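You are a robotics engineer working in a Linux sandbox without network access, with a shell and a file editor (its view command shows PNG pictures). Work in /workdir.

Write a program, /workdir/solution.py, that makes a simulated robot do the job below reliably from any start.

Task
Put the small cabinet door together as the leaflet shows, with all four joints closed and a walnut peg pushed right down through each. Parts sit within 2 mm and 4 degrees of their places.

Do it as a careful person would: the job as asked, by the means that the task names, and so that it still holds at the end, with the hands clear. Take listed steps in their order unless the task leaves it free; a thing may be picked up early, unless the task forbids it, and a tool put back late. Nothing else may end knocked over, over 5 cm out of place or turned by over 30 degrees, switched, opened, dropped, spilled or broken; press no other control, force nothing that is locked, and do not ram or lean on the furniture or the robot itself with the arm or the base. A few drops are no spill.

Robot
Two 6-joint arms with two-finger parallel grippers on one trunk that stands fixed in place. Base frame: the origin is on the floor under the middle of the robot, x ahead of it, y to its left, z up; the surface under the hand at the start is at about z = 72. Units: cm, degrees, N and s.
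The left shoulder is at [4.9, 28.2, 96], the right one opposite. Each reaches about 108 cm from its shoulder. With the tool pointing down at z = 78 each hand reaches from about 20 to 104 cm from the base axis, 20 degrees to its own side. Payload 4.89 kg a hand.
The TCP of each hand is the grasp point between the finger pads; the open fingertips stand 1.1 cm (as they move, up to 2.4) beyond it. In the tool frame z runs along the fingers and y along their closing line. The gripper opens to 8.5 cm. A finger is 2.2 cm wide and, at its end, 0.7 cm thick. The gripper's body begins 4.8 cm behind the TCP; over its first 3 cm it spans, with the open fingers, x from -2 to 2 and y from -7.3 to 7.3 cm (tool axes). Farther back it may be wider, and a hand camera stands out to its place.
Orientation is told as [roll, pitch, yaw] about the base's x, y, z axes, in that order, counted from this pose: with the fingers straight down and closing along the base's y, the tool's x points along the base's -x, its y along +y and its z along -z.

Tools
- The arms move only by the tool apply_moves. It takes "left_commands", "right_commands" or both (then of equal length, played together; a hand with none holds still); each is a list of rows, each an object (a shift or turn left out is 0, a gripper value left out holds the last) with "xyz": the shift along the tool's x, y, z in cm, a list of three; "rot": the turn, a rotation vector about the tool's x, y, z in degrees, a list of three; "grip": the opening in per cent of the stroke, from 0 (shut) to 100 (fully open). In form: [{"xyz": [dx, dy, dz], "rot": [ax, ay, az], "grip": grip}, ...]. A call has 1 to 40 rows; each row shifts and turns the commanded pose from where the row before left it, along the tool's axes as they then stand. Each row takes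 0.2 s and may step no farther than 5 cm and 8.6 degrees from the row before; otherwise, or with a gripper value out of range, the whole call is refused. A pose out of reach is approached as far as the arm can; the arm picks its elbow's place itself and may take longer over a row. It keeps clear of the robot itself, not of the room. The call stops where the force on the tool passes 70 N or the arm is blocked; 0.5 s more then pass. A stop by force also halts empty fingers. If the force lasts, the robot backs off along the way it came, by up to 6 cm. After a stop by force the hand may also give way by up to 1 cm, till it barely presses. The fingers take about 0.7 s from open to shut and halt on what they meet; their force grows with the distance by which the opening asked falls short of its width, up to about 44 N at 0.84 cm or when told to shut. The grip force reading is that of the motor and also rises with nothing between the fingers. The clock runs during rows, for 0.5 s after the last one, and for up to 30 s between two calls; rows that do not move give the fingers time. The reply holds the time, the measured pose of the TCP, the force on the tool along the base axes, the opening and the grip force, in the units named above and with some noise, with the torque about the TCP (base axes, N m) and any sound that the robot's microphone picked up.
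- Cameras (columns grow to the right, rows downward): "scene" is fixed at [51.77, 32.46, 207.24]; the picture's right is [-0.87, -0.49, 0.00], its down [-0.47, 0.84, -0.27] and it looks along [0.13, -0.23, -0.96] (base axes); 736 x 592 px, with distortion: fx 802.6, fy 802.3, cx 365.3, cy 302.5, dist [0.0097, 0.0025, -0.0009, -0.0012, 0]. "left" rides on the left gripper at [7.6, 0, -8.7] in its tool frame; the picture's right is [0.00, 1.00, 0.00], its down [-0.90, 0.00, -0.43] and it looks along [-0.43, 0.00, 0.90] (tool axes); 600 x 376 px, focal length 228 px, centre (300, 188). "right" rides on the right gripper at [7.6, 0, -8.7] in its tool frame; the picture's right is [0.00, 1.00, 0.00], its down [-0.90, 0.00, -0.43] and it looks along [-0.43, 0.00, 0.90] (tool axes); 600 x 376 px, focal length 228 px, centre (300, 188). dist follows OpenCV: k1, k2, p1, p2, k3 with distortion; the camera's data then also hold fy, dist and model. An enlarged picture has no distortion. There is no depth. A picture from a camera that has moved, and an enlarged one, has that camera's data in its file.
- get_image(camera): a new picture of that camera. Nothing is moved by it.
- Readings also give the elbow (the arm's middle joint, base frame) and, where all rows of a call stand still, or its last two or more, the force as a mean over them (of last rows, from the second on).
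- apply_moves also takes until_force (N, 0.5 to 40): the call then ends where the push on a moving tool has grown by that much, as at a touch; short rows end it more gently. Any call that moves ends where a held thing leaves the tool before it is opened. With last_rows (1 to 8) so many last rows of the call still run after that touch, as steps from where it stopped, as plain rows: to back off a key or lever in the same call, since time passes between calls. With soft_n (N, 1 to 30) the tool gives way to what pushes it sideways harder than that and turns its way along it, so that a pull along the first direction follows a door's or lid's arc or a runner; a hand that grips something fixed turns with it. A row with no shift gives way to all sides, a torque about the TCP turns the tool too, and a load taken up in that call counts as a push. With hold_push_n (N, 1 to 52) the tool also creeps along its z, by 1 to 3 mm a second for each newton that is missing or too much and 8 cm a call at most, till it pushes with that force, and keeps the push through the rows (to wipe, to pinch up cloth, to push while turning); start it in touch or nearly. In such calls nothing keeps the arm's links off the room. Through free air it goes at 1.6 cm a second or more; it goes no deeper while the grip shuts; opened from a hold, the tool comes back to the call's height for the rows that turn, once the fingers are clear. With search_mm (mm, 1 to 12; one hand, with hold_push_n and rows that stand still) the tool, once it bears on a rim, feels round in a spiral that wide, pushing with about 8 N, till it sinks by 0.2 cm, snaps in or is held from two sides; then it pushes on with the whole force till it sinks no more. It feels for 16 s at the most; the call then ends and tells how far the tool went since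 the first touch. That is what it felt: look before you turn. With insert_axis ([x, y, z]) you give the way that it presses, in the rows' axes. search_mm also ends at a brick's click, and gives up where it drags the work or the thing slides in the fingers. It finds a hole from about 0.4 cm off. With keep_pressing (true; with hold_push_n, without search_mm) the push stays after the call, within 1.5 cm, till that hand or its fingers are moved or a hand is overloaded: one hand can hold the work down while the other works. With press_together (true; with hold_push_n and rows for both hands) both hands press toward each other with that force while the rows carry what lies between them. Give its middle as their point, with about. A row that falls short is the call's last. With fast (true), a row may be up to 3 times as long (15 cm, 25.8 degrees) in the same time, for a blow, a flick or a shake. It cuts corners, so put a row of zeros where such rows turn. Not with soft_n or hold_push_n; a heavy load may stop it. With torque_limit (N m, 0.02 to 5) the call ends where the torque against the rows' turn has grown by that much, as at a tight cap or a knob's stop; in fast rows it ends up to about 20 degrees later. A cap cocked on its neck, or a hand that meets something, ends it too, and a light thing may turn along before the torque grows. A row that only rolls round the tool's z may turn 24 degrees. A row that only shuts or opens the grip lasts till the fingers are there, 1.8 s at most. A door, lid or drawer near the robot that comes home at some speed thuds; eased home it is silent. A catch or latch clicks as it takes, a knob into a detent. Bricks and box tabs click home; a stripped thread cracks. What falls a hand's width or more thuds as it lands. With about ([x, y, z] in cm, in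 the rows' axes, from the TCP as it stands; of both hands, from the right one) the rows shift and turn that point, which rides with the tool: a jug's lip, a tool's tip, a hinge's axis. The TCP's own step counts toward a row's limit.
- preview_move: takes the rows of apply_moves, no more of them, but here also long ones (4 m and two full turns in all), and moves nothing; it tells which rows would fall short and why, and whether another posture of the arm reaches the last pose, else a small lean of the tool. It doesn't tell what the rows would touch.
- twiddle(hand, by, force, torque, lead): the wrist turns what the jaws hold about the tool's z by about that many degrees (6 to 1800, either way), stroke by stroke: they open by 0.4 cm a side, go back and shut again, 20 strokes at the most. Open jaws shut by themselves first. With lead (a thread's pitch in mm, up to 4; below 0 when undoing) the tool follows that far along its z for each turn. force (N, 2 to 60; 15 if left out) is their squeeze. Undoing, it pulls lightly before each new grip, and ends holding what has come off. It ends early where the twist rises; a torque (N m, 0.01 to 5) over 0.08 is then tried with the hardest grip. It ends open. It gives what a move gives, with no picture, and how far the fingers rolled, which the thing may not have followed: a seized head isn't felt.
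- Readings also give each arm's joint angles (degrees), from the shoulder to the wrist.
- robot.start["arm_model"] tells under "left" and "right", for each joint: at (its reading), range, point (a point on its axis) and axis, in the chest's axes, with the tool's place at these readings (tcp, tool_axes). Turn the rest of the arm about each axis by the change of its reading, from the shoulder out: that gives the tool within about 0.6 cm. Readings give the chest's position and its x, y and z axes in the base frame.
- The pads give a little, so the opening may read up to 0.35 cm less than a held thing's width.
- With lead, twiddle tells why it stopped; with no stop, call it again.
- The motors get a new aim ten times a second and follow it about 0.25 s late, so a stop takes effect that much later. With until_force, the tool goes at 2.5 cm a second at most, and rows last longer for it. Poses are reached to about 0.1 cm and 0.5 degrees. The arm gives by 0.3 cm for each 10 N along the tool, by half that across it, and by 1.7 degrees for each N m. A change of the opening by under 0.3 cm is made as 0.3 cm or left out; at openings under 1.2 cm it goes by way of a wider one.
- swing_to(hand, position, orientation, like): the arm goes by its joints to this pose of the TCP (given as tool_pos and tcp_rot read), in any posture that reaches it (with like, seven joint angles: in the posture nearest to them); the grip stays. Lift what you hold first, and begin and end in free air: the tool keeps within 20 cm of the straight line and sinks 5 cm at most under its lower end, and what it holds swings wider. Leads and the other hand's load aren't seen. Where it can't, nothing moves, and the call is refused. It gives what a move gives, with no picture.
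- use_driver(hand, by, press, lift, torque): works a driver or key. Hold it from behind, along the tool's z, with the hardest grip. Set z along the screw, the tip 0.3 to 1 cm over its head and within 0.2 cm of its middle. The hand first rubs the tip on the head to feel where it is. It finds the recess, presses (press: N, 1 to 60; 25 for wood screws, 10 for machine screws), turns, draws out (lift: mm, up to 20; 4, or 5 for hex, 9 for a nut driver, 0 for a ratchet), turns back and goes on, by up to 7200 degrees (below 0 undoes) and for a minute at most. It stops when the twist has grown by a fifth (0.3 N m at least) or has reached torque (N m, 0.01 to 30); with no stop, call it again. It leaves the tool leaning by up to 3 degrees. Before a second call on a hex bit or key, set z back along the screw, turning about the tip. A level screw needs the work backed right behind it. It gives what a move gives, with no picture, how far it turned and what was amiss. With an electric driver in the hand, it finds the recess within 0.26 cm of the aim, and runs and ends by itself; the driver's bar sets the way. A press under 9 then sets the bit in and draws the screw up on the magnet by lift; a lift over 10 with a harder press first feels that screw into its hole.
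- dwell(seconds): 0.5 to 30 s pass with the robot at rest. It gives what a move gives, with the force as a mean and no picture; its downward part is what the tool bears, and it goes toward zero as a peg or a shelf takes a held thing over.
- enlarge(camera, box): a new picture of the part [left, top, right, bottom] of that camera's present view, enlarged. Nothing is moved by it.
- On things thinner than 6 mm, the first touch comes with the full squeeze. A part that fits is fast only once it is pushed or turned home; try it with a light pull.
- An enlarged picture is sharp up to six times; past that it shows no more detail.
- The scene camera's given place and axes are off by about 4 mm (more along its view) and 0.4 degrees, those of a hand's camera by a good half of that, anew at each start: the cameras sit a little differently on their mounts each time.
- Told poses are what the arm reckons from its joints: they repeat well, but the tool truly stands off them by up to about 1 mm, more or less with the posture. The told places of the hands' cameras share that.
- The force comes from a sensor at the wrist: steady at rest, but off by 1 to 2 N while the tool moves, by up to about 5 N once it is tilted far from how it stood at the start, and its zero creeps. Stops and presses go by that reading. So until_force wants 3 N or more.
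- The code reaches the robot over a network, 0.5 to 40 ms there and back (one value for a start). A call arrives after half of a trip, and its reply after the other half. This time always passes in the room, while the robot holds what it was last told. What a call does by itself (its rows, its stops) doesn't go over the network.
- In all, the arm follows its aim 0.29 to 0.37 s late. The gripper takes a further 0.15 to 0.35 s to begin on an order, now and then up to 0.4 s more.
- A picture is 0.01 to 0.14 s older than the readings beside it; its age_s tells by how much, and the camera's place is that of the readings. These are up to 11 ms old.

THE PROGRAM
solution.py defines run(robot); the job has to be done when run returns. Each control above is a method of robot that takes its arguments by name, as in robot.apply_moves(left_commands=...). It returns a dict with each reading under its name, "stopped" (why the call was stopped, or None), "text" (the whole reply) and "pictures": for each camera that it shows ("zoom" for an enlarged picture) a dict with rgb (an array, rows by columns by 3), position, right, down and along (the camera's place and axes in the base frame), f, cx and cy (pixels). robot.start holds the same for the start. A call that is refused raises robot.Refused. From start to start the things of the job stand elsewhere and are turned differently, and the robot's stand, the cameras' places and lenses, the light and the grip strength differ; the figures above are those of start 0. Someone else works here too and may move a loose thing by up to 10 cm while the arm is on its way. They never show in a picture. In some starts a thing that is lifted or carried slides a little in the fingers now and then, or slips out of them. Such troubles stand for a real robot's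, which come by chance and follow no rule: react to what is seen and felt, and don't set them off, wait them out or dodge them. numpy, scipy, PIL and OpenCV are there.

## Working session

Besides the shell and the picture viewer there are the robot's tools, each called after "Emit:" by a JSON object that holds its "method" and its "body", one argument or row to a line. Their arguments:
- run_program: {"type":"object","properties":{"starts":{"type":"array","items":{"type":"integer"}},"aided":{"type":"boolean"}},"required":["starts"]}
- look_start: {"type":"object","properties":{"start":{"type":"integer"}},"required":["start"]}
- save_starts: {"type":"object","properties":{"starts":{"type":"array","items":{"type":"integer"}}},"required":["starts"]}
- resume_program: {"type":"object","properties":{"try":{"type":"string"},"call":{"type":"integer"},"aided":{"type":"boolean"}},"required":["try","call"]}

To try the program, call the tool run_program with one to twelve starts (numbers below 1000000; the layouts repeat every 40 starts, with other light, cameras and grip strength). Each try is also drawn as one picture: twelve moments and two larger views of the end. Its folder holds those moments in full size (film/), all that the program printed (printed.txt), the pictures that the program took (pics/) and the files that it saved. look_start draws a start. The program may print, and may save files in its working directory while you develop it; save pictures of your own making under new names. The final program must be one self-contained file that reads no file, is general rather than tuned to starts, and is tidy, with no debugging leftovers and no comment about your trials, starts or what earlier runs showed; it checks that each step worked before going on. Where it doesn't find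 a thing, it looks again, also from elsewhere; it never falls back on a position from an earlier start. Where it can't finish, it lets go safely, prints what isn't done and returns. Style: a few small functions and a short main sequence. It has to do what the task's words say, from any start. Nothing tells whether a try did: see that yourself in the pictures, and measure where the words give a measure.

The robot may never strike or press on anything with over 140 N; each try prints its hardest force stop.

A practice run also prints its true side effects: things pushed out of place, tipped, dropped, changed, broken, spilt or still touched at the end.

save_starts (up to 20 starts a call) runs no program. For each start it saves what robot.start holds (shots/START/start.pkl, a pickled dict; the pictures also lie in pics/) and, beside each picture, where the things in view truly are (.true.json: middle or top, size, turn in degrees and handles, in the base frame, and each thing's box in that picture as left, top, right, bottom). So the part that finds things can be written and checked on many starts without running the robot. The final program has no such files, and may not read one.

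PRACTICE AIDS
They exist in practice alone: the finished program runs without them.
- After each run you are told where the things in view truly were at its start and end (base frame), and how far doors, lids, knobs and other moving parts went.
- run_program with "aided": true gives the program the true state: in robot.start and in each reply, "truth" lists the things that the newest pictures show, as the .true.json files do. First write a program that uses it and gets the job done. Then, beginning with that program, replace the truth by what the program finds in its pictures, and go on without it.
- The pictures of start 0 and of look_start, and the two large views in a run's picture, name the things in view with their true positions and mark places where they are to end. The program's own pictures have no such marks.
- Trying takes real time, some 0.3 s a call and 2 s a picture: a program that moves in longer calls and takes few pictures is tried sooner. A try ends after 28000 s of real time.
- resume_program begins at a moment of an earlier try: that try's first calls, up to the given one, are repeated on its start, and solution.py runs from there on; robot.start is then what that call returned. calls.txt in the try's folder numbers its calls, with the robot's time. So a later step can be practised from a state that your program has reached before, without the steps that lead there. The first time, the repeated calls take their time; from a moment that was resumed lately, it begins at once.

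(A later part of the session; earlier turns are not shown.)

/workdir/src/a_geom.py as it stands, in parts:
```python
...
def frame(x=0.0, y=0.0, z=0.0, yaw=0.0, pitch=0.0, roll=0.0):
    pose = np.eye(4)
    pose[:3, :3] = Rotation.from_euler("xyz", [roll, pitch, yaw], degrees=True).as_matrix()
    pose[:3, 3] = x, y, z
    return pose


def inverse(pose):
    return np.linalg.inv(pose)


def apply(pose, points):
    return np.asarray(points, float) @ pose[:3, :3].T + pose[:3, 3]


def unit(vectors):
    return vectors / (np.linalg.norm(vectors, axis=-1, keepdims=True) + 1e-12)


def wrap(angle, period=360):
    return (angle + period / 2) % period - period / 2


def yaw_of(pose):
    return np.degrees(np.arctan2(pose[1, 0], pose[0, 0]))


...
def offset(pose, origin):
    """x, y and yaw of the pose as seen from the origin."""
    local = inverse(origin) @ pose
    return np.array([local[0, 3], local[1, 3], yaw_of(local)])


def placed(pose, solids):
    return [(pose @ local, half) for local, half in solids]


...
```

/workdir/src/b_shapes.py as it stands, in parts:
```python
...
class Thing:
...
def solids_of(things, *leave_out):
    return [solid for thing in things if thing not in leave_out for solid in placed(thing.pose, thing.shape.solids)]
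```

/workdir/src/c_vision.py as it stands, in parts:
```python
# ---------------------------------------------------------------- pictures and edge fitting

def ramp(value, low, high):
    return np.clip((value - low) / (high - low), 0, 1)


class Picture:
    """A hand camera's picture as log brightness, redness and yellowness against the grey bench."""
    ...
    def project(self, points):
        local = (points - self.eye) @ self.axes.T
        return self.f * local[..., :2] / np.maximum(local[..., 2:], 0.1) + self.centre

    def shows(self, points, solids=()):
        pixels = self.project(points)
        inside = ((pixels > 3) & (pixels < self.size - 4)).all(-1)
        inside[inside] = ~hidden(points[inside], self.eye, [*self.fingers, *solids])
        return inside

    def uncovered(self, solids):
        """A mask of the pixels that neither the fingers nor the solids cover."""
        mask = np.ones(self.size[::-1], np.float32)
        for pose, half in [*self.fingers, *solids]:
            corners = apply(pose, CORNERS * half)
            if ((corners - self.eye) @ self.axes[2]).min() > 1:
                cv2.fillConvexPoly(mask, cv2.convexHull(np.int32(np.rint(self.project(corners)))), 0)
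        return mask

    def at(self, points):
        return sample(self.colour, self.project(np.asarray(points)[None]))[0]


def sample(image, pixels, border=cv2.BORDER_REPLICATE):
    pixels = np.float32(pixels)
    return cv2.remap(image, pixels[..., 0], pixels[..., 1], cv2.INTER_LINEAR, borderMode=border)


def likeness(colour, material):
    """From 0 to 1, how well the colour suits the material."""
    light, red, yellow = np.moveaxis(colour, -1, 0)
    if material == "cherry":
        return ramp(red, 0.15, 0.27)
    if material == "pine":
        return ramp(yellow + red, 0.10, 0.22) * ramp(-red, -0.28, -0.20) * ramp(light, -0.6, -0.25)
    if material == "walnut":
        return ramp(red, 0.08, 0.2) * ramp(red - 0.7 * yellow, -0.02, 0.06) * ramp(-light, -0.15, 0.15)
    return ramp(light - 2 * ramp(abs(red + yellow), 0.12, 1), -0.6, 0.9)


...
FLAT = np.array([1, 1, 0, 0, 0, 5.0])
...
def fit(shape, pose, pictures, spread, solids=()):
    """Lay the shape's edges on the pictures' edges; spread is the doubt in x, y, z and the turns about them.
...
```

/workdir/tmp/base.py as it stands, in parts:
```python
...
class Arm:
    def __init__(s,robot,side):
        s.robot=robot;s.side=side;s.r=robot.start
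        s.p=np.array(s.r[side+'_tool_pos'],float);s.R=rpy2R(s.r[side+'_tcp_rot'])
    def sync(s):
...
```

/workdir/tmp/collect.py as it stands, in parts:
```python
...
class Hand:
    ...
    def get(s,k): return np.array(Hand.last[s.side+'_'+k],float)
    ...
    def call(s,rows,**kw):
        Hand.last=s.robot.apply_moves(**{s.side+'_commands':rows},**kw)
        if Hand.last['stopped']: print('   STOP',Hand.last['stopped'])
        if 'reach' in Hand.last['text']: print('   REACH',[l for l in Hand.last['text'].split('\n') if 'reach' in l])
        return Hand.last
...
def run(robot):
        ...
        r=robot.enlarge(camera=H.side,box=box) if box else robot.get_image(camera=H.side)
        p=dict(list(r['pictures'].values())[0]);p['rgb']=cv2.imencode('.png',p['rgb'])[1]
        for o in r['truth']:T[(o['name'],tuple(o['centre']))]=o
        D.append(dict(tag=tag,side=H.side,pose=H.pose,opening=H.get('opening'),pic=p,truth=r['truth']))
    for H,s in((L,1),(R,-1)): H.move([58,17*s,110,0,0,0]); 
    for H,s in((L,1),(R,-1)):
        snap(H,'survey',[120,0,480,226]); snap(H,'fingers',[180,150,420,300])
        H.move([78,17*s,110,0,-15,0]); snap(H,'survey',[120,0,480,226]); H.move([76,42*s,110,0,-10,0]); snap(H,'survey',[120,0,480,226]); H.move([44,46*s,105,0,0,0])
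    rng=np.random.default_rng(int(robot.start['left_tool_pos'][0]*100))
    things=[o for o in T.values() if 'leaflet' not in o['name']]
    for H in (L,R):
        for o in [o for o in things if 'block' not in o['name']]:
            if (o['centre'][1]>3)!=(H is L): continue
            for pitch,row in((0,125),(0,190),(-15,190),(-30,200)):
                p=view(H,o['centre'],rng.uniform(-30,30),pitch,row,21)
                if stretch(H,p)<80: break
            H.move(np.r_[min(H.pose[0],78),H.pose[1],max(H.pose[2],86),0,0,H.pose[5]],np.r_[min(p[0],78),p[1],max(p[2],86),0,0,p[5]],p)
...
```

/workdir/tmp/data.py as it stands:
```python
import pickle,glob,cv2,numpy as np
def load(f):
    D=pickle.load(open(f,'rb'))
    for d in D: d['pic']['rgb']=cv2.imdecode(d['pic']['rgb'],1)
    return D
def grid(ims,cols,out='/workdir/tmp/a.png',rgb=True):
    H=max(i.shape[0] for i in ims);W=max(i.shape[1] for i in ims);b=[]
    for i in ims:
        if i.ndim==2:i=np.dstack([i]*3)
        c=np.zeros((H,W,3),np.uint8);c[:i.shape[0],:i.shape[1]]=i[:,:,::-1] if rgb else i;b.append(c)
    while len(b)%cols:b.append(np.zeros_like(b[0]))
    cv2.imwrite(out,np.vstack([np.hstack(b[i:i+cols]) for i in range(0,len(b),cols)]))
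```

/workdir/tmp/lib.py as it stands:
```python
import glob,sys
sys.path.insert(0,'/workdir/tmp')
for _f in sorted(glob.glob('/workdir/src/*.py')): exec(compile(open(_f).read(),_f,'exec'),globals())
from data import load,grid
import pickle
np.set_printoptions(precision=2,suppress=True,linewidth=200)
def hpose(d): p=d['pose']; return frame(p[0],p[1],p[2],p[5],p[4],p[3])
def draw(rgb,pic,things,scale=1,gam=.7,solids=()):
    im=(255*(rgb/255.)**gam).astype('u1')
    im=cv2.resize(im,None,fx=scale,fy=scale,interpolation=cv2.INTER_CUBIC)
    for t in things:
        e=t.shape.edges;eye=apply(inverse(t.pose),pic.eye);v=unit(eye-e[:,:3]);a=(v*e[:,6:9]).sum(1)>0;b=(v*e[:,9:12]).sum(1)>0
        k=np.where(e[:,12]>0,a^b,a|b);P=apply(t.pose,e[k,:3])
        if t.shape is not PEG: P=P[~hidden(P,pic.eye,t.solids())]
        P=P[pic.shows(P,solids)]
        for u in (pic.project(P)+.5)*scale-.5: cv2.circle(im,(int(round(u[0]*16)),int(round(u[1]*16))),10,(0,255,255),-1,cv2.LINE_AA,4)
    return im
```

```bash
cd /workdir; python3 - <<'EOF'
s=open('src/c_vision.py').read()
s=s.replace("return ramp(light - 2 * ramp(abs(red + yellow), 0.12, 1), -0.6, 0.9)","return ramp(light * ramp(-abs(red) - abs(yellow), -0.25, -0.15), -0.3, 0.7)")
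s=s.replace("corners = apply(pose, CORNERS * half)","corners = apply(pose, CORNERS * (half + 0.2))")
open('src/c_vision.py','w').write(s)
EOF
cat > src/d_find.py <<'EOF'
# ---------------------------------------------------------------- finding things

CELL = 0.25
GRID = np.stack(np.meshgrid(np.arange(30, 125, CELL), np.arange(-65, 72, CELL), indexing="ij"), -1)
BESIDE_HOLE = [(-1.3, 0, 0), (-1, 0, 0), (1, 0, 0), (1.3, 0, 0)]


def plan_view(pictures, material, height, solids):
    """The material's likeness over the bench at that height, as all pictures together show it."""
    points = np.float32(np.dstack([GRID, np.full(GRID.shape[:2], height)]))
    total, weights = 0, 1e-6
    for picture in pictures:
        pixels = picture.project(points)
        weight = sample(picture.uncovered(solids), pixels, cv2.BORDER_CONSTANT)
        weight = weight * picture.f ** 2 / ((points - picture.eye) ** 2).sum(2)
        total = total + weight * sample(likeness(picture.colour, material), pixels)
        weights = weights + weight
    return np.float32(total / weights)


def stencil(halves, yaw, front_only):
    """A kernel that gives the mean over an outline of rectangles less the mean over a rim around it."""
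    reach = int(np.hypot(*np.max(halves, 0)[:2]) / CELL) + 6
    local = np.mgrid[-reach:reach + 1, -reach:reach + 1].transpose(1, 2, 0) * CELL @ frame(yaw=yaw)[:2, :2]
    beyond = np.min([(abs(local) - half[:2]).max(2) for half in halves], 0)
    inside = ramp(-beyond, -CELL / 2, CELL / 2)
    rim = ramp(beyond, 0.2, 0.45) * (beyond < 1.1)
    if front_only:
        rim *= local[..., 1] < 0
    return np.float32(inside / inside.sum() - rim / rim.sum())


def best_match(view, halves, yaws, allowed, front_only=False):
    """Score, x, y and yaw of the allowed place where the outline suits the plan view best."""
    matches = []
    for yaw in yaws:
        score = cv2.filter2D(view, -1, stencil(halves, yaw, front_only), borderType=cv2.BORDER_CONSTANT) * allowed
        cell = np.unravel_index(score.argmax(), score.shape)
        matches.append((score[cell], *GRID[cell], yaw))
    return max(matches)


def region(origin, x_range, y_range):
    """The cells within a rectangle that is given in the origin's frame."""
    x, y = np.moveaxis((GRID - origin[:2, 3]) @ origin[:2, :2], 2, 0)
    return (x > x_range[0]) & (x < x_range[1]) & (y > y_range[0]) & (y < y_range[1])


def darkness(pose, spots, around, pictures, solids):
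    """How much darker the spots look than the points around each of them; 0 where none is seen."""
    values = []
    for picture, spot in itertools.product(pictures, spots):
        points = apply(pose, np.vstack([spot, np.add(spot, around)]))
        if picture.shows(points, solids).all():
            light = picture.at(points)[:, 0]
            values.append(np.median(light[1:]) - light[0])
    return np.mean(values) if values else 0.0


def find_fence(pictures):
    height = BENCH + FENCE.half[2]
    score, x, y, yaw = best_match(plan_view(pictures, "pine", height, []), [FENCE.half], range(-180, 0, 3),
                                  np.linalg.norm(GRID, axis=2) < 105)
    pose, support = fit(FENCE, frame(x, y, height, yaw), pictures, 0.4 * FLAT)
    note('fence', score, support)
    return Thing(FENCE, pose) if score > 0.5 else None


def find_leaflet(pictures, fence):
    """The leaflet, by the white margin at its foot."""
    yaws = yaw_of(fence.pose) + np.arange(-30, 31, 2)
    score, x, y, yaw = best_match(plan_view(pictures, "paper", BENCH, []), [(21, 0.6)], yaws,
                                  region(fence.pose, (-30, 30), (3, 25)), front_only=True)
    pose, support = fit(LEAFLET, frame(x, y, BENCH, yaw) @ frame(y=-0.6), pictures, (1, 0.4, 0, 0, 0, 1))
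    note('leaflet', score, support)
    return Thing(LEAFLET, pose) if support > 0.25 else None


def find_part(shape, pictures, known, allowed):
    """The best-seen part of that shape apart from the known things; a panel's match may be the peg block."""
    solids = solids_of(known)
    score, x, y, yaw = best_match(plan_view(pictures, shape.material, MIDDLE, solids),
                                  [half for _, half in shape.solids], range(0, 180, 3), allowed)
    pose, support = fit(shape, frame(x, y, MIDDLE, yaw), pictures, 0.4 * FLAT, solids)
    if shape is PANEL and darkness(frame(x, y, MIDDLE, yaw), BLOCK_HOLES, BESIDE_HOLE, pictures, solids) > 0.2:
        shape = BLOCK
    if shape is STILE:
        pose = max((pose, pose @ frame(yaw=180)),
                   key=lambda p: darkness(p, STILE_HOLES - (0, 0.15, 0), BESIDE_HOLE, pictures, solids))
    pose, support = fit(shape, pose, pictures, 0.3 * FLAT, solids)
    note(shape.name, score, support)
    return Thing(shape, pose) if score > 0.55 and support > 0.35 else None


def find_peg(pictures, known, allowed):
    """The best-seen peg apart from the known things: standing on the bench, lying, or in the block."""
    solids = solids_of(thing for thing in known if thing.shape.material != "pine")
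    low, middle, high, top = (plan_view(pictures, "walnut", BENCH + h, solids) for h in (0.6, 1.6, 2.6, 3.4))
    holes = np.zeros_like(allowed)
    for thing in known:
        if thing.shape is BLOCK:
            allowed = allowed & ~region(thing.pose, (-8.3, 8.3), (-2.3, 2.3))
            holes = np.any([region(thing.pose, (x - 0.4, x + 0.4), (-0.4, 0.4)) for x in BLOCK_HOLES[:, 0]], 0)
    matches = [(*best_match(np.min([low, middle, high], 0), [(0.3, 0.3)], [0], allowed), 1.6, 0),
               (*best_match(np.minimum(high, top), [(0.3, 0.3)], [0], holes), 2.4, 0),
               (*best_match(low * (1 - high), [(1.5, 0.35)], range(0, 180, 12), allowed), 0.475, -90)]
    score, x, y, yaw, height, pitch = max(matches)
    pose = frame(x, y, BENCH + height, yaw, pitch)
    pose, support = fit(PEG, pose, pictures, 0.15 * peg_freedom(pose), solids)
    note('peg', *(m[0] for m in matches), support)
    return Thing(PEG, pose) if score > 0.35 else None


def upright(pose):
    return pose[2, 2] > 0.7


def peg_freedom(pose):
    return np.array((1, 1, 0, 0, 0, 0) if upright(pose) else (0, 1, 1, 30, 0, 0))


EOF
cat > src/e_hand.py <<'EOF'
# ---------------------------------------------------------------- the hands

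WIDE = 8.5
TOOL_AXES = np.array([-1, 1, -1])
CAMERA = np.array([-7.6, 0, 8.7])
CAMERA_AXES = np.array([(0, 1, 0), (0.9026, 0, 0.4305), (0.4305, 0, -0.9026)])


def fingertip(opening):
    """How far the fingertips stand beyond the TCP."""
    return 2.42 - 5.7 + np.sqrt(5.7 ** 2 - ((opening - 1.2) / 2) ** 2)


def spanned(*spans):
    low, high = np.array(spans, float).T
    pose = np.eye(4)
    pose[:3, 3] = (low + high) / 2
    return pose, abs(high - low) / 2


def finger_solids(opening):
    tip, inner = -fingertip(opening), opening / 2
    layers = ((1.1, 0.7, tip, tip + 0.6), (1.1, 1.4, tip + 0.6, tip + 3.7), (1.9, 3.0, tip + 3.7, 4.8))
    return [spanned((-width, width), (side * inner, side * (inner + thick)), (low, high))
            for side in (-1, 1) for width, thick, low, high in layers]


BODY = [spanned((-2, 2), (-7.3, 7.3), (4.8, 8.5)), spanned((-3.8, 5.5), (-3.8, 3.8), (8.5, 13)),
        spanned((-9.5, -3.8), (-1.6, 1.6), (8.6, 11.9)), spanned((-4.5, 4.5), (-4.5, 4.5), (13, 19))]


class Hand:
    def __init__(self, robot, side):
        self.robot, self.side, self.sign = robot, side, 1 if side == "left" else -1
        self.shoulder = np.array([6, 42 * self.sign, 96])
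        self.rest = frame(42, 38 * self.sign, 100)
        self.mount = None           # the correction of the camera's told place, once it is known
        self.load = None            # what it holds, posed in the hand's frame
        self.read(robot.start)

    def read(self, reply):
        self.pose = frame(*reply[self.side + "_tool_pos"], *reply[self.side + "_tcp_rot"][::-1])
        self.opening = min(reply[self.side + "_opening"], WIDE)
        self.force = np.array(reply[self.side + "_ft_force"])

    def arm(self, pose):
        """The arm's heading, the last joint's angle, and the places of the wrist's two ends."""
        hub = apply(pose, (0, 0, 24.2))
        x, y, _ = hub - self.shoulder
        heading = np.arctan2(y, x) + self.sign * np.arcsin(13.4 / max(np.hypot(x, y), 13.4))
        across = np.array([-np.sin(heading), np.cos(heading), 0])
        ahead = unit(np.cross(across, pose[:3, 2]))
        roll = np.arctan2(-ahead @ pose[:3, 1], ahead @ pose[:3, 0])
        return np.degrees(heading), np.degrees(roll), hub, hub - 10 * ahead + 13.4 * self.sign * across

    def reaches(self, pose, stretch=80.3, roll_limit=167):
        _, roll, hub, wrist = self.arm(pose)
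        return (25 < np.linalg.norm(wrist - self.shoulder) < stretch and abs(roll) < roll_limit
                and self.sign * hub[1] > -28)

    def solids(self, pose, opening):
        wrist = [spanned(*zip(joint - 6.5, joint + 6.5)) for joint in self.arm(pose)[2:]]
        return placed(pose, finger_solids(opening) + BODY) + wrist

    def between(self, start, end, step):
        """Poses along the straight way, turning the way round that the last joint allows."""
        ends = []
        for pose in (start, end):
            heading, roll = self.arm(pose)[:2]
            angles = Rotation.from_matrix(pose[:3, :3]).as_euler("xyz", degrees=True)[::-1]
            angles[0] = heading + roll + wrap(angles[0] - heading - roll)
            ends.append(np.r_[pose[:3, 3], angles])
        way = ends[1] - ends[0]
        count = int(max(np.linalg.norm(way[:3]) / step, np.linalg.norm(way[3:]) / 7)) + 1
        return [frame(*values) for values in np.linspace(*ends, count + 1)[1:]]

    def move(self, *waypoints, step=4.0, **options):
        """Go through the waypoints, halting at each. Returns whether something stopped the hand."""
        poses = [self.pose]
        for waypoint in waypoints:
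            poses += self.between(poses[-1], waypoint, step) + [waypoint] * 2
        steps = [inverse(a) @ b for a, b in zip(poses, poses[1:])]
        rows = [{"xyz": (TOOL_AXES * s[:3, 3]).round(5).tolist(),
                 "rot": (TOOL_AXES * Rotation.from_matrix(s[:3, :3]).as_rotvec(degrees=True)).round(5).tolist()}
                for s in steps]
        return any(self.send(rows[first:first + 40], **options) for first in range(0, len(rows), 40))

    def send(self, rows, **options):
        reply = self.robot.apply_moves(**{self.side + "_commands": rows}, **options)
        self.read(reply)
        note_reply(self, reply)
        return bool(reply["stopped"])

    def grip(self, opening):
        if abs(opening - self.opening) > 0.15:
            self.send([{"grip": 100 * min(opening / WIDE, 1)}])

    def pixels(self, pose, points):
        local = (apply(inverse(pose), points) - CAMERA) @ CAMERA_AXES.T
        return 228 * local[:, :2] / np.maximum(local[:, 2:], 1) + (300, 188)

    def picture(self, points=None):
        """An enlarged picture of the points, or of the whole field before the fingers."""
        box = np.array([90, 0, 510, 263])
        if points is not None:
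            pixels = self.pixels(self.pose, points)
            low, high = pixels.min(0), pixels.max(0)
            size = np.array([600, 376]) * np.clip(((high - low) / (600, 376)).max(), 0.2, 1)
            corner = np.clip((low + high - size) / 2, 0, (600, 376) - size)
            box = np.r_[corner, corner + size]
        data = self.robot.enlarge(camera=self.side, box=[int(v) for v in box])["pictures"]["zoom"]
        correction = np.eye(4) if self.mount is None else self.pose @ self.mount @ inverse(self.pose)
        picture = Picture(data, correction, placed(self.pose, finger_solids(self.opening)))
        note_picture(self, data, picture)
        return picture


EOF
cat > tmp/z_notes.py <<'EOF'
def note(*a): print('   .',*[round(float(x),2) if isinstance(x,(float,np.floating)) else x for x in a])
def note_reply(hand,reply):
    if reply['stopped']: print('      STOP',hand.side,reply['stopped'][:70],hand.pose[:3,3],hand.force)
    if 'reach' in reply['text']: print('      REACH',[l for l in reply['text'].split('\n') if 'reach' in l])
    LOG['time']=reply['time']
LOG={'pics':[],'time':0}
def note_picture(hand,data,picture):
    d=dict(data);d['rgb']=cv2.imencode('.png',d['rgb'])[1]
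    LOG['pics'].append(dict(side=hand.side,H=hand.pose,opening=hand.opening,mount=hand.mount,pic=d,truth=LOG.get('truth'),time=LOG['time']))
    picture.n=len(LOG['pics'])-1
np.set_printoptions(precision=2,suppress=True,linewidth=200)
EOF
cat >> tmp/lib.py <<'EOF'
exec(open('/workdir/tmp/z_notes.py').read())
def pic_of(d,mount='own'):
    m=d['mount'] if isinstance(mount,str) else mount
    H=d['H'];return Picture(d['pic'],np.eye(4) if m is None else H@m@inverse(H),placed(H,finger_solids(d['opening'])))
EOF
cat > tmp/t4.py <<'EOF'
from lib import *
import time
def tr(D,name):
    T={}
    for d in D:
        for o in d['truth']:
            if name in o['name']:T[tuple(o['centre'])]=o
    return list(T.values())
def err(t,D):
    nm={'peg block':'block','peg':'walnut'}.get(t.shape.name,t.shape.name)
    o=min(tr(D,nm),key=lambda o:np.hypot(*(o['centre'][:2]-t.pose[:2,3])))
    return np.r_[t.pose[:3,3]-o['centre'],wrap(yaw_of(t.pose)-o['yaw'],360 if t.shape is STILE else 180)*(t.shape is not PEG)]
if __name__=='__main__':
  for f in sorted(glob.glob('runs/00[89]*/data.pkl'))[int(sys.argv[1]):int(sys.argv[2])]:
    D=[d for d in load(f) if d['tag']=='survey'];t0=time.time()
    for d in D:d['H']=hpose(d);d['mount']=None
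    P=[pic_of(d) for d in D]
    print('=====',f)
    fence=find_fence(P);leaf=find_leaflet(P,fence);known=[fence,leaf]
    print(fence.pose[:2,3],yaw_of(fence.pose),offset(leaf.pose,fence.pose),[(offset(frame(*o['centre'],o['yaw'])@frame(0,-9.65),leaf.pose)) for o in tr(D,'leaflet')])
    allowed=region(fence.pose,(-60,60),(-35,35))
    for sh in (STILE,STILE,RAIL,RAIL,PANEL,PANEL):
        t=find_part(sh,P,known,allowed)
        if t: known.append(t);e=err(t,D);print('BAD',e) if abs(e[:3]).max()>.5 or abs(e[3])>3 else 0
        else: print('MISSING')
    for k in range(5):
        t=find_peg(P,known,allowed)
        if t: known.append(t);e=err(t,D);print('BAD',e) if abs(e[:3]).max()>.5 or abs(e[3])>3 else 0
        elif k<4: print('MISSING')
    print('time',time.time()-t0)
EOF
python3 tmp/t4.py 0 18 | tr -d '\n' | sed 's/=====/\n/g; s/   \./|/g'
```

```text
 runs/008_start0/data.pkl| fence 0.77 0.5| leaflet 0.51 0.72[86.41 -1.17] -134.45387881679216 [ 5.7  13.19 -1.01] [array([-0.03, -0.25,  0.47])]| stile 0.85 0.62| stile 0.72 0.75| rail 0.89 0.72| rail 0.87 0.7| panel 0.99 0.94| peg block 0.82 0.85| peg 0.58 0.02 0.28 0.7| peg 0.5 0.02 0.28 0.79| peg 0.47 0.02 0.28 0.81| peg 0.42 0.02 0.18 0.78| peg 0.01 0.02 0.12 0.4time 9.207704782485962
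 runs/008_start10/data.pkl| fence 0.75 0.59| leaflet 0.41 0.74[86.41 -4.99] -90.10553888825247 [-3.68 14.95  2.22] []| stile 0.91 0.61| stile 0.89 0.63| rail 0.86 0.51| rail 0.82 0.63| panel 0.99 0.95| peg block 0.83 0.66| peg 0.88 0.84 0.52 0.72| peg 0.86 0.84 0.52 0.57| peg 0.82 0.84 0.5 0.7| peg 0.82 0.0 0.5 0.62| peg 0.31 0.0 0.5 0.59BAD [ 0.56 22.36 -1.93  0.  ]time 8.609017610549927
 runs/008_start17/data.pkl| fence 0.86 0.93| leaflet 0.31 0.54[93.34  5.98] -135.02891476151655 [ 1.44  8.11 -1.67] []| stile 0.97 0.7| stile 0.79 0.68| rail 0.94 0.83| rail 0.94 0.83| peg block 0.82 0.8| panel 0.55 0.54BAD [-3.76 -1.41  0.    0.01]| peg 0.74 0.01 0.3 0.82| peg 0.73 0.01 0.26 0.81| peg 0.6 0.01 0.26 0.74| peg 0.54 0.01 0.26 0.74| peg 0.04 0.01 0.24 0.8time 8.27374267578125
 runs/008_start21/data.pkl| fence 0.93 0.75| leaflet 0.44 0.83[87.02 -0.01] -90.13729289242112 [ 0.03 12.68  5.15] [array([ 0.13, -0.53, -0.01])]| stile 0.96 0.79| stile 0.91 0.93| rail 0.95 0.86| rail 0.95 0.8| panel 0.9 0.81| peg block 0.84 0.93| peg 0.7 0.84 0.31 0.69| peg 0.7 0.0 0.31 0.85| peg 0.7 0.0 0.31 0.97| peg 0.67 0.0 0.31 0.86| peg 0.03 0.0 0.05 0.08time 9.194513082504272
 runs/008_start5/data.pkl| fence 0.91 0.71| leaflet 0.68 0.54[81.68 -0.05] -90.44298470076521 [-8.27 15.43  0.23] [array([ 0.1 , -0.23,  0.21])]| stile 0.95 0.79| stile 0.83 0.78| rail 0.93 0.56| rail 0.91 0.45| panel 0.96 0.85| peg block 0.83 0.8| peg 0.88 0.89 0.3 0.68| peg 0.88 0.0 0.3 0.85| peg 0.84 0.0 0.3 0.71| peg 0.8 0.0 0.25 0.76| peg 0.14 0.0 0.21 0.32time 8.909881114959717
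 runs/008_start7/data.pkl| fence 0.82 0.55| leaflet 0.48 0.62[87.    4.88] -91.2872296235939 [-11.51  14.41  -5.11] [array([ 0.44, -0.72,  0.4 ])]| stile 0.93 0.76| stile 0.87 0.59| rail 0.96 0.97| rail 0.95 0.91| panel 0.99 0.97| peg block 0.88 0.8| peg 0.86 0.0 0.41 0.9| peg 0.8 0.0 0.34 0.89| peg 0.78 0.0 0.34 0.68| peg 0.7 0.0 0.34 0.67| peg 0.06 0.0 0.14 0.39time 9.141515493392944
 runs/009_start1/data.pkl| fence 0.9 0.63| leaflet 0.63 0.75[86.53  5.15] -90.37339670949801 [-1.23 13.91 -4.14] [array([0.41, 0.15, 0.52])]| stile 0.92 0.66| stile 0.91 0.75| rail 0.94 0.87| rail 0.94 0.66| panel 0.95 0.68| peg block 0.86 0.75BAD [-0.53  0.31  0.    0.27]| peg 0.83 0.0 0.31 0.68| peg 0.78 0.0 0.31 0.74BAD [-0.5   0.31  0.    0.  ]| peg 0.77 0.0 0.31 0.6| peg 0.75 0.0 0.31 0.72| peg 0.01 0.0 0.07 0.11time 10.131797552108765
 runs/009_start12/data.pkl| fence 0.9 0.89| leaflet 0.52 0.63[86.08  5.67] -134.84146683787387 [ 5.93 14.37 -3.55] [array([-0.22, -0.13, -0.61])]| stile 0.93 0.53| stile 0.88 0.55| rail 0.95 0.73| rail 0.94 0.7| panel 0.92 0.65| peg block 0.84 0.7| peg 0.65 0.0 0.29 0.6| peg 0.62 0.0 0.29 0.59| peg 0.58 0.0 0.21 0.49| peg 0.54 0.0 0.19 0.5| peg 0.03 0.0 0.16 0.84time 9.96220874786377
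 runs/009_start16/data.pkl| fence 0.92 0.56| leaflet 0.39 0.56[81.82 10.07] -89.53192501865337 [-0.22 13.22  0.25] [array([ 0.1 , -0.18, -0.72])]| stile 0.93 0.58| stile 0.91 0.66| rail 0.97 0.91| rail 0.91 0.54| peg block 0.83 0.67| panel 0.72 0.76| peg 0.79 0.02 0.34 0.83| peg 0.62 0.02 0.34 0.46| peg 0.61 0.02 0.34 0.54| peg 0.57 0.02 0.34 0.39| peg 0.13 0.02 0.34 0.55time 9.39887809753418
 runs/009_start18/data.pkl| fence 0.78 0.66| leaflet 0.48 0.6[86.4   5.86] -135.31964319381606 [-0.33 12.74  7.04] [array([ 0.46, -0.27,  0.28])]| stile 0.91 0.89| stile 0.91 0.71| rail 0.93 0.64BAD [ 0.57 -0.19  0.    0.92]| rail 0.92 0.64| panel 0.9 0.55BAD [ 0.62 -0.06  0.    0.06]| peg block 0.82 0.65| peg 0.64 0.0 0.27 0.67| peg 0.62 0.0 0.27 0.65| peg 0.6 0.0 0.27 0.72| peg 0.47 0.0 0.2 0.66| peg 0.04 0.0 0.18 0.82time 9.7445969581604
 runs/009_start2/data.pkl| fence 0.86 0.6| leaflet 0.61 0.72[82.01 -0.08] -89.99784609284312 [13.25 13.79  5.56] [array([-0.37, -0.56,  0.44])]| stile 0.97 0.75| stile 0.93 0.54| rail 0.9 0.59| rail 0.87 0.54BAD [ 0.08 -0.07  0.    3.12]| panel 0.96 0.63| peg block 0.85 0.54| peg 0.82 0.0 0.29 0.48| peg 0.8 0.0 0.29 0.6| peg 0.77 0.0 0.29 0.59| peg 0.74 0.0 0.29 0.71| peg 0.03 0.0 0.29 0.87time 9.703742980957031
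 runs/009_start22/data.pkl| fence 0.87 0.79| leaflet 0.47 0.86[93.42 -1.14] -134.88352176745414 [-12.36  11.72   1.45] []| stile 0.91 0.8| stile 0.88 0.67| rail 0.94 0.73| rail 0.93 0.76| panel 0.84 0.65| peg block 0.81 0.47| peg 0.72 0.03 0.23 0.8| peg 0.67 0.03 0.23 0.67| peg 0.67 0.03 0.21 0.77| peg 0.56 0.03 0.21 0.56| peg 0.02 0.03 0.05 0.62time 8.897052526473999
 runs/009_start23/data.pkl| fence 0.9 0.91| leaflet 0.54 0.86[91.99  4.75] -89.74805807578518 [ -6.3    8.07 -10.82] [array([ 0.12, -0.39, -0.44])]| stile 0.96 0.95| stile 0.94 0.8| rail 0.94 0.85| rail 0.94 0.95| panel 0.96 0.89| peg block 0.86 0.9| peg 0.85 0.91 0.33 0.75| peg 0.85 0.0 0.33 0.87| peg 0.85 0.0 0.33 0.86| peg 0.75 0.0 0.3 0.8| peg 0.04 0.0 0.08 0.57time 8.986268043518066
 runs/009_start26/data.pkl| fence 0.85 0.72| leaflet 0.63 0.67[91.89 10.17] -90.3036470362947 [-6.51  8.74 -4.12] [array([ 0.59, -0.34,  0.42])]| stile 0.91 0.62| stile 0.9 0.72| rail 0.94 0.79| rail 0.92 0.81| panel 0.95 0.78| peg block 0.86 0.62| peg 0.86 0.0 0.28 0.75| peg 0.79 0.0 0.28 0.62| peg 0.75 0.0 0.28 0.64| peg 0.74 0.0 0.28 0.76| peg 0.05 0.0 0.23 0.72time 8.896732330322266
 runs/009_start27/data.pkl| fence 0.93 0.84| leaflet 0.71 0.77[86.7   5.25] -89.83604237027346 [-0.46 14.71 -0.03] []| stile 0.85 0.87| stile 0.69 0.92| rail 0.94 0.71| rail 0.93 0.67| panel 0.95 0.58| peg block 0.85 0.9| peg 0.91 0.0 0.33 0.92| peg 0.86 0.0 0.33 0.95| peg 0.84 0.0 0.25 0.81| peg 0.84 0.0 0.19 0.76| peg 0.03 0.0 0.12 0.45time 9.288336753845215
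 runs/009_start3/data.pkl| fence 0.92 0.68| leaflet 0.44 0.76[86.63  0.22] -90.07675869967309 [11.99 10.05 12.85] [array([-0.34, -0.1 ,  0.23])]| stile 0.97 0.78| stile 0.93 0.63| rail 0.91 0.66| rail 0.9 0.61| panel 0.97 0.83| peg block 0.85 0.81| peg 0.77 0.0 0.32 0.86| peg 0.74 0.0 0.32 0.9| peg 0.69 0.0 0.32 0.81| peg 0.63 0.0 0.32 0.66| peg 0.02 0.0 0.32 0.71time 9.081852436065674
 runs/009_start8/data.pkl| fence 0.96 0.66| leaflet 0.56 0.69[81.91 19.93] -89.76021140189972 [11.55 10.3   1.38] [array([ 0.09, -0.32, -0.62])]| stile 0.92 0.65| stile 0.88 0.68| rail 0.95 0.65| rail 0.95 0.87| panel 0.93 0.82| peg block 0.84 0.62| peg 0.83 0.0 0.31 0.57| peg 0.77 0.0 0.27 0.65| peg 0.75 0.0 0.27 0.63| peg 0.68 0.0 0.29 0.71| peg 0.1 0.0 0.21 0.58time 9.103883743286133
 runs/009_start9/data.pkl| fence 0.86 0.8| leaflet 0.58 0.56[92.09 -4.85] -90.37399087064891 [-1.78  9.42 -4.18] []| stile 0.85 0.63| stile 0.85 0.52| rail 0.92 0.6| rail 0.84 0.79BAD [ 0.51  0.09  0.   -0.24]| panel 0.95 0.75| peg block 0.88 0.81| peg 0.82 0.0 0.33 0.68| peg 0.82 0.0 0.31 0.74| peg 0.78 0.0 0.31 0.78| peg 0.63 0.0 0.25 0.7| peg 0.15 0.0 0.23 0.31time 9.28030252456665
```

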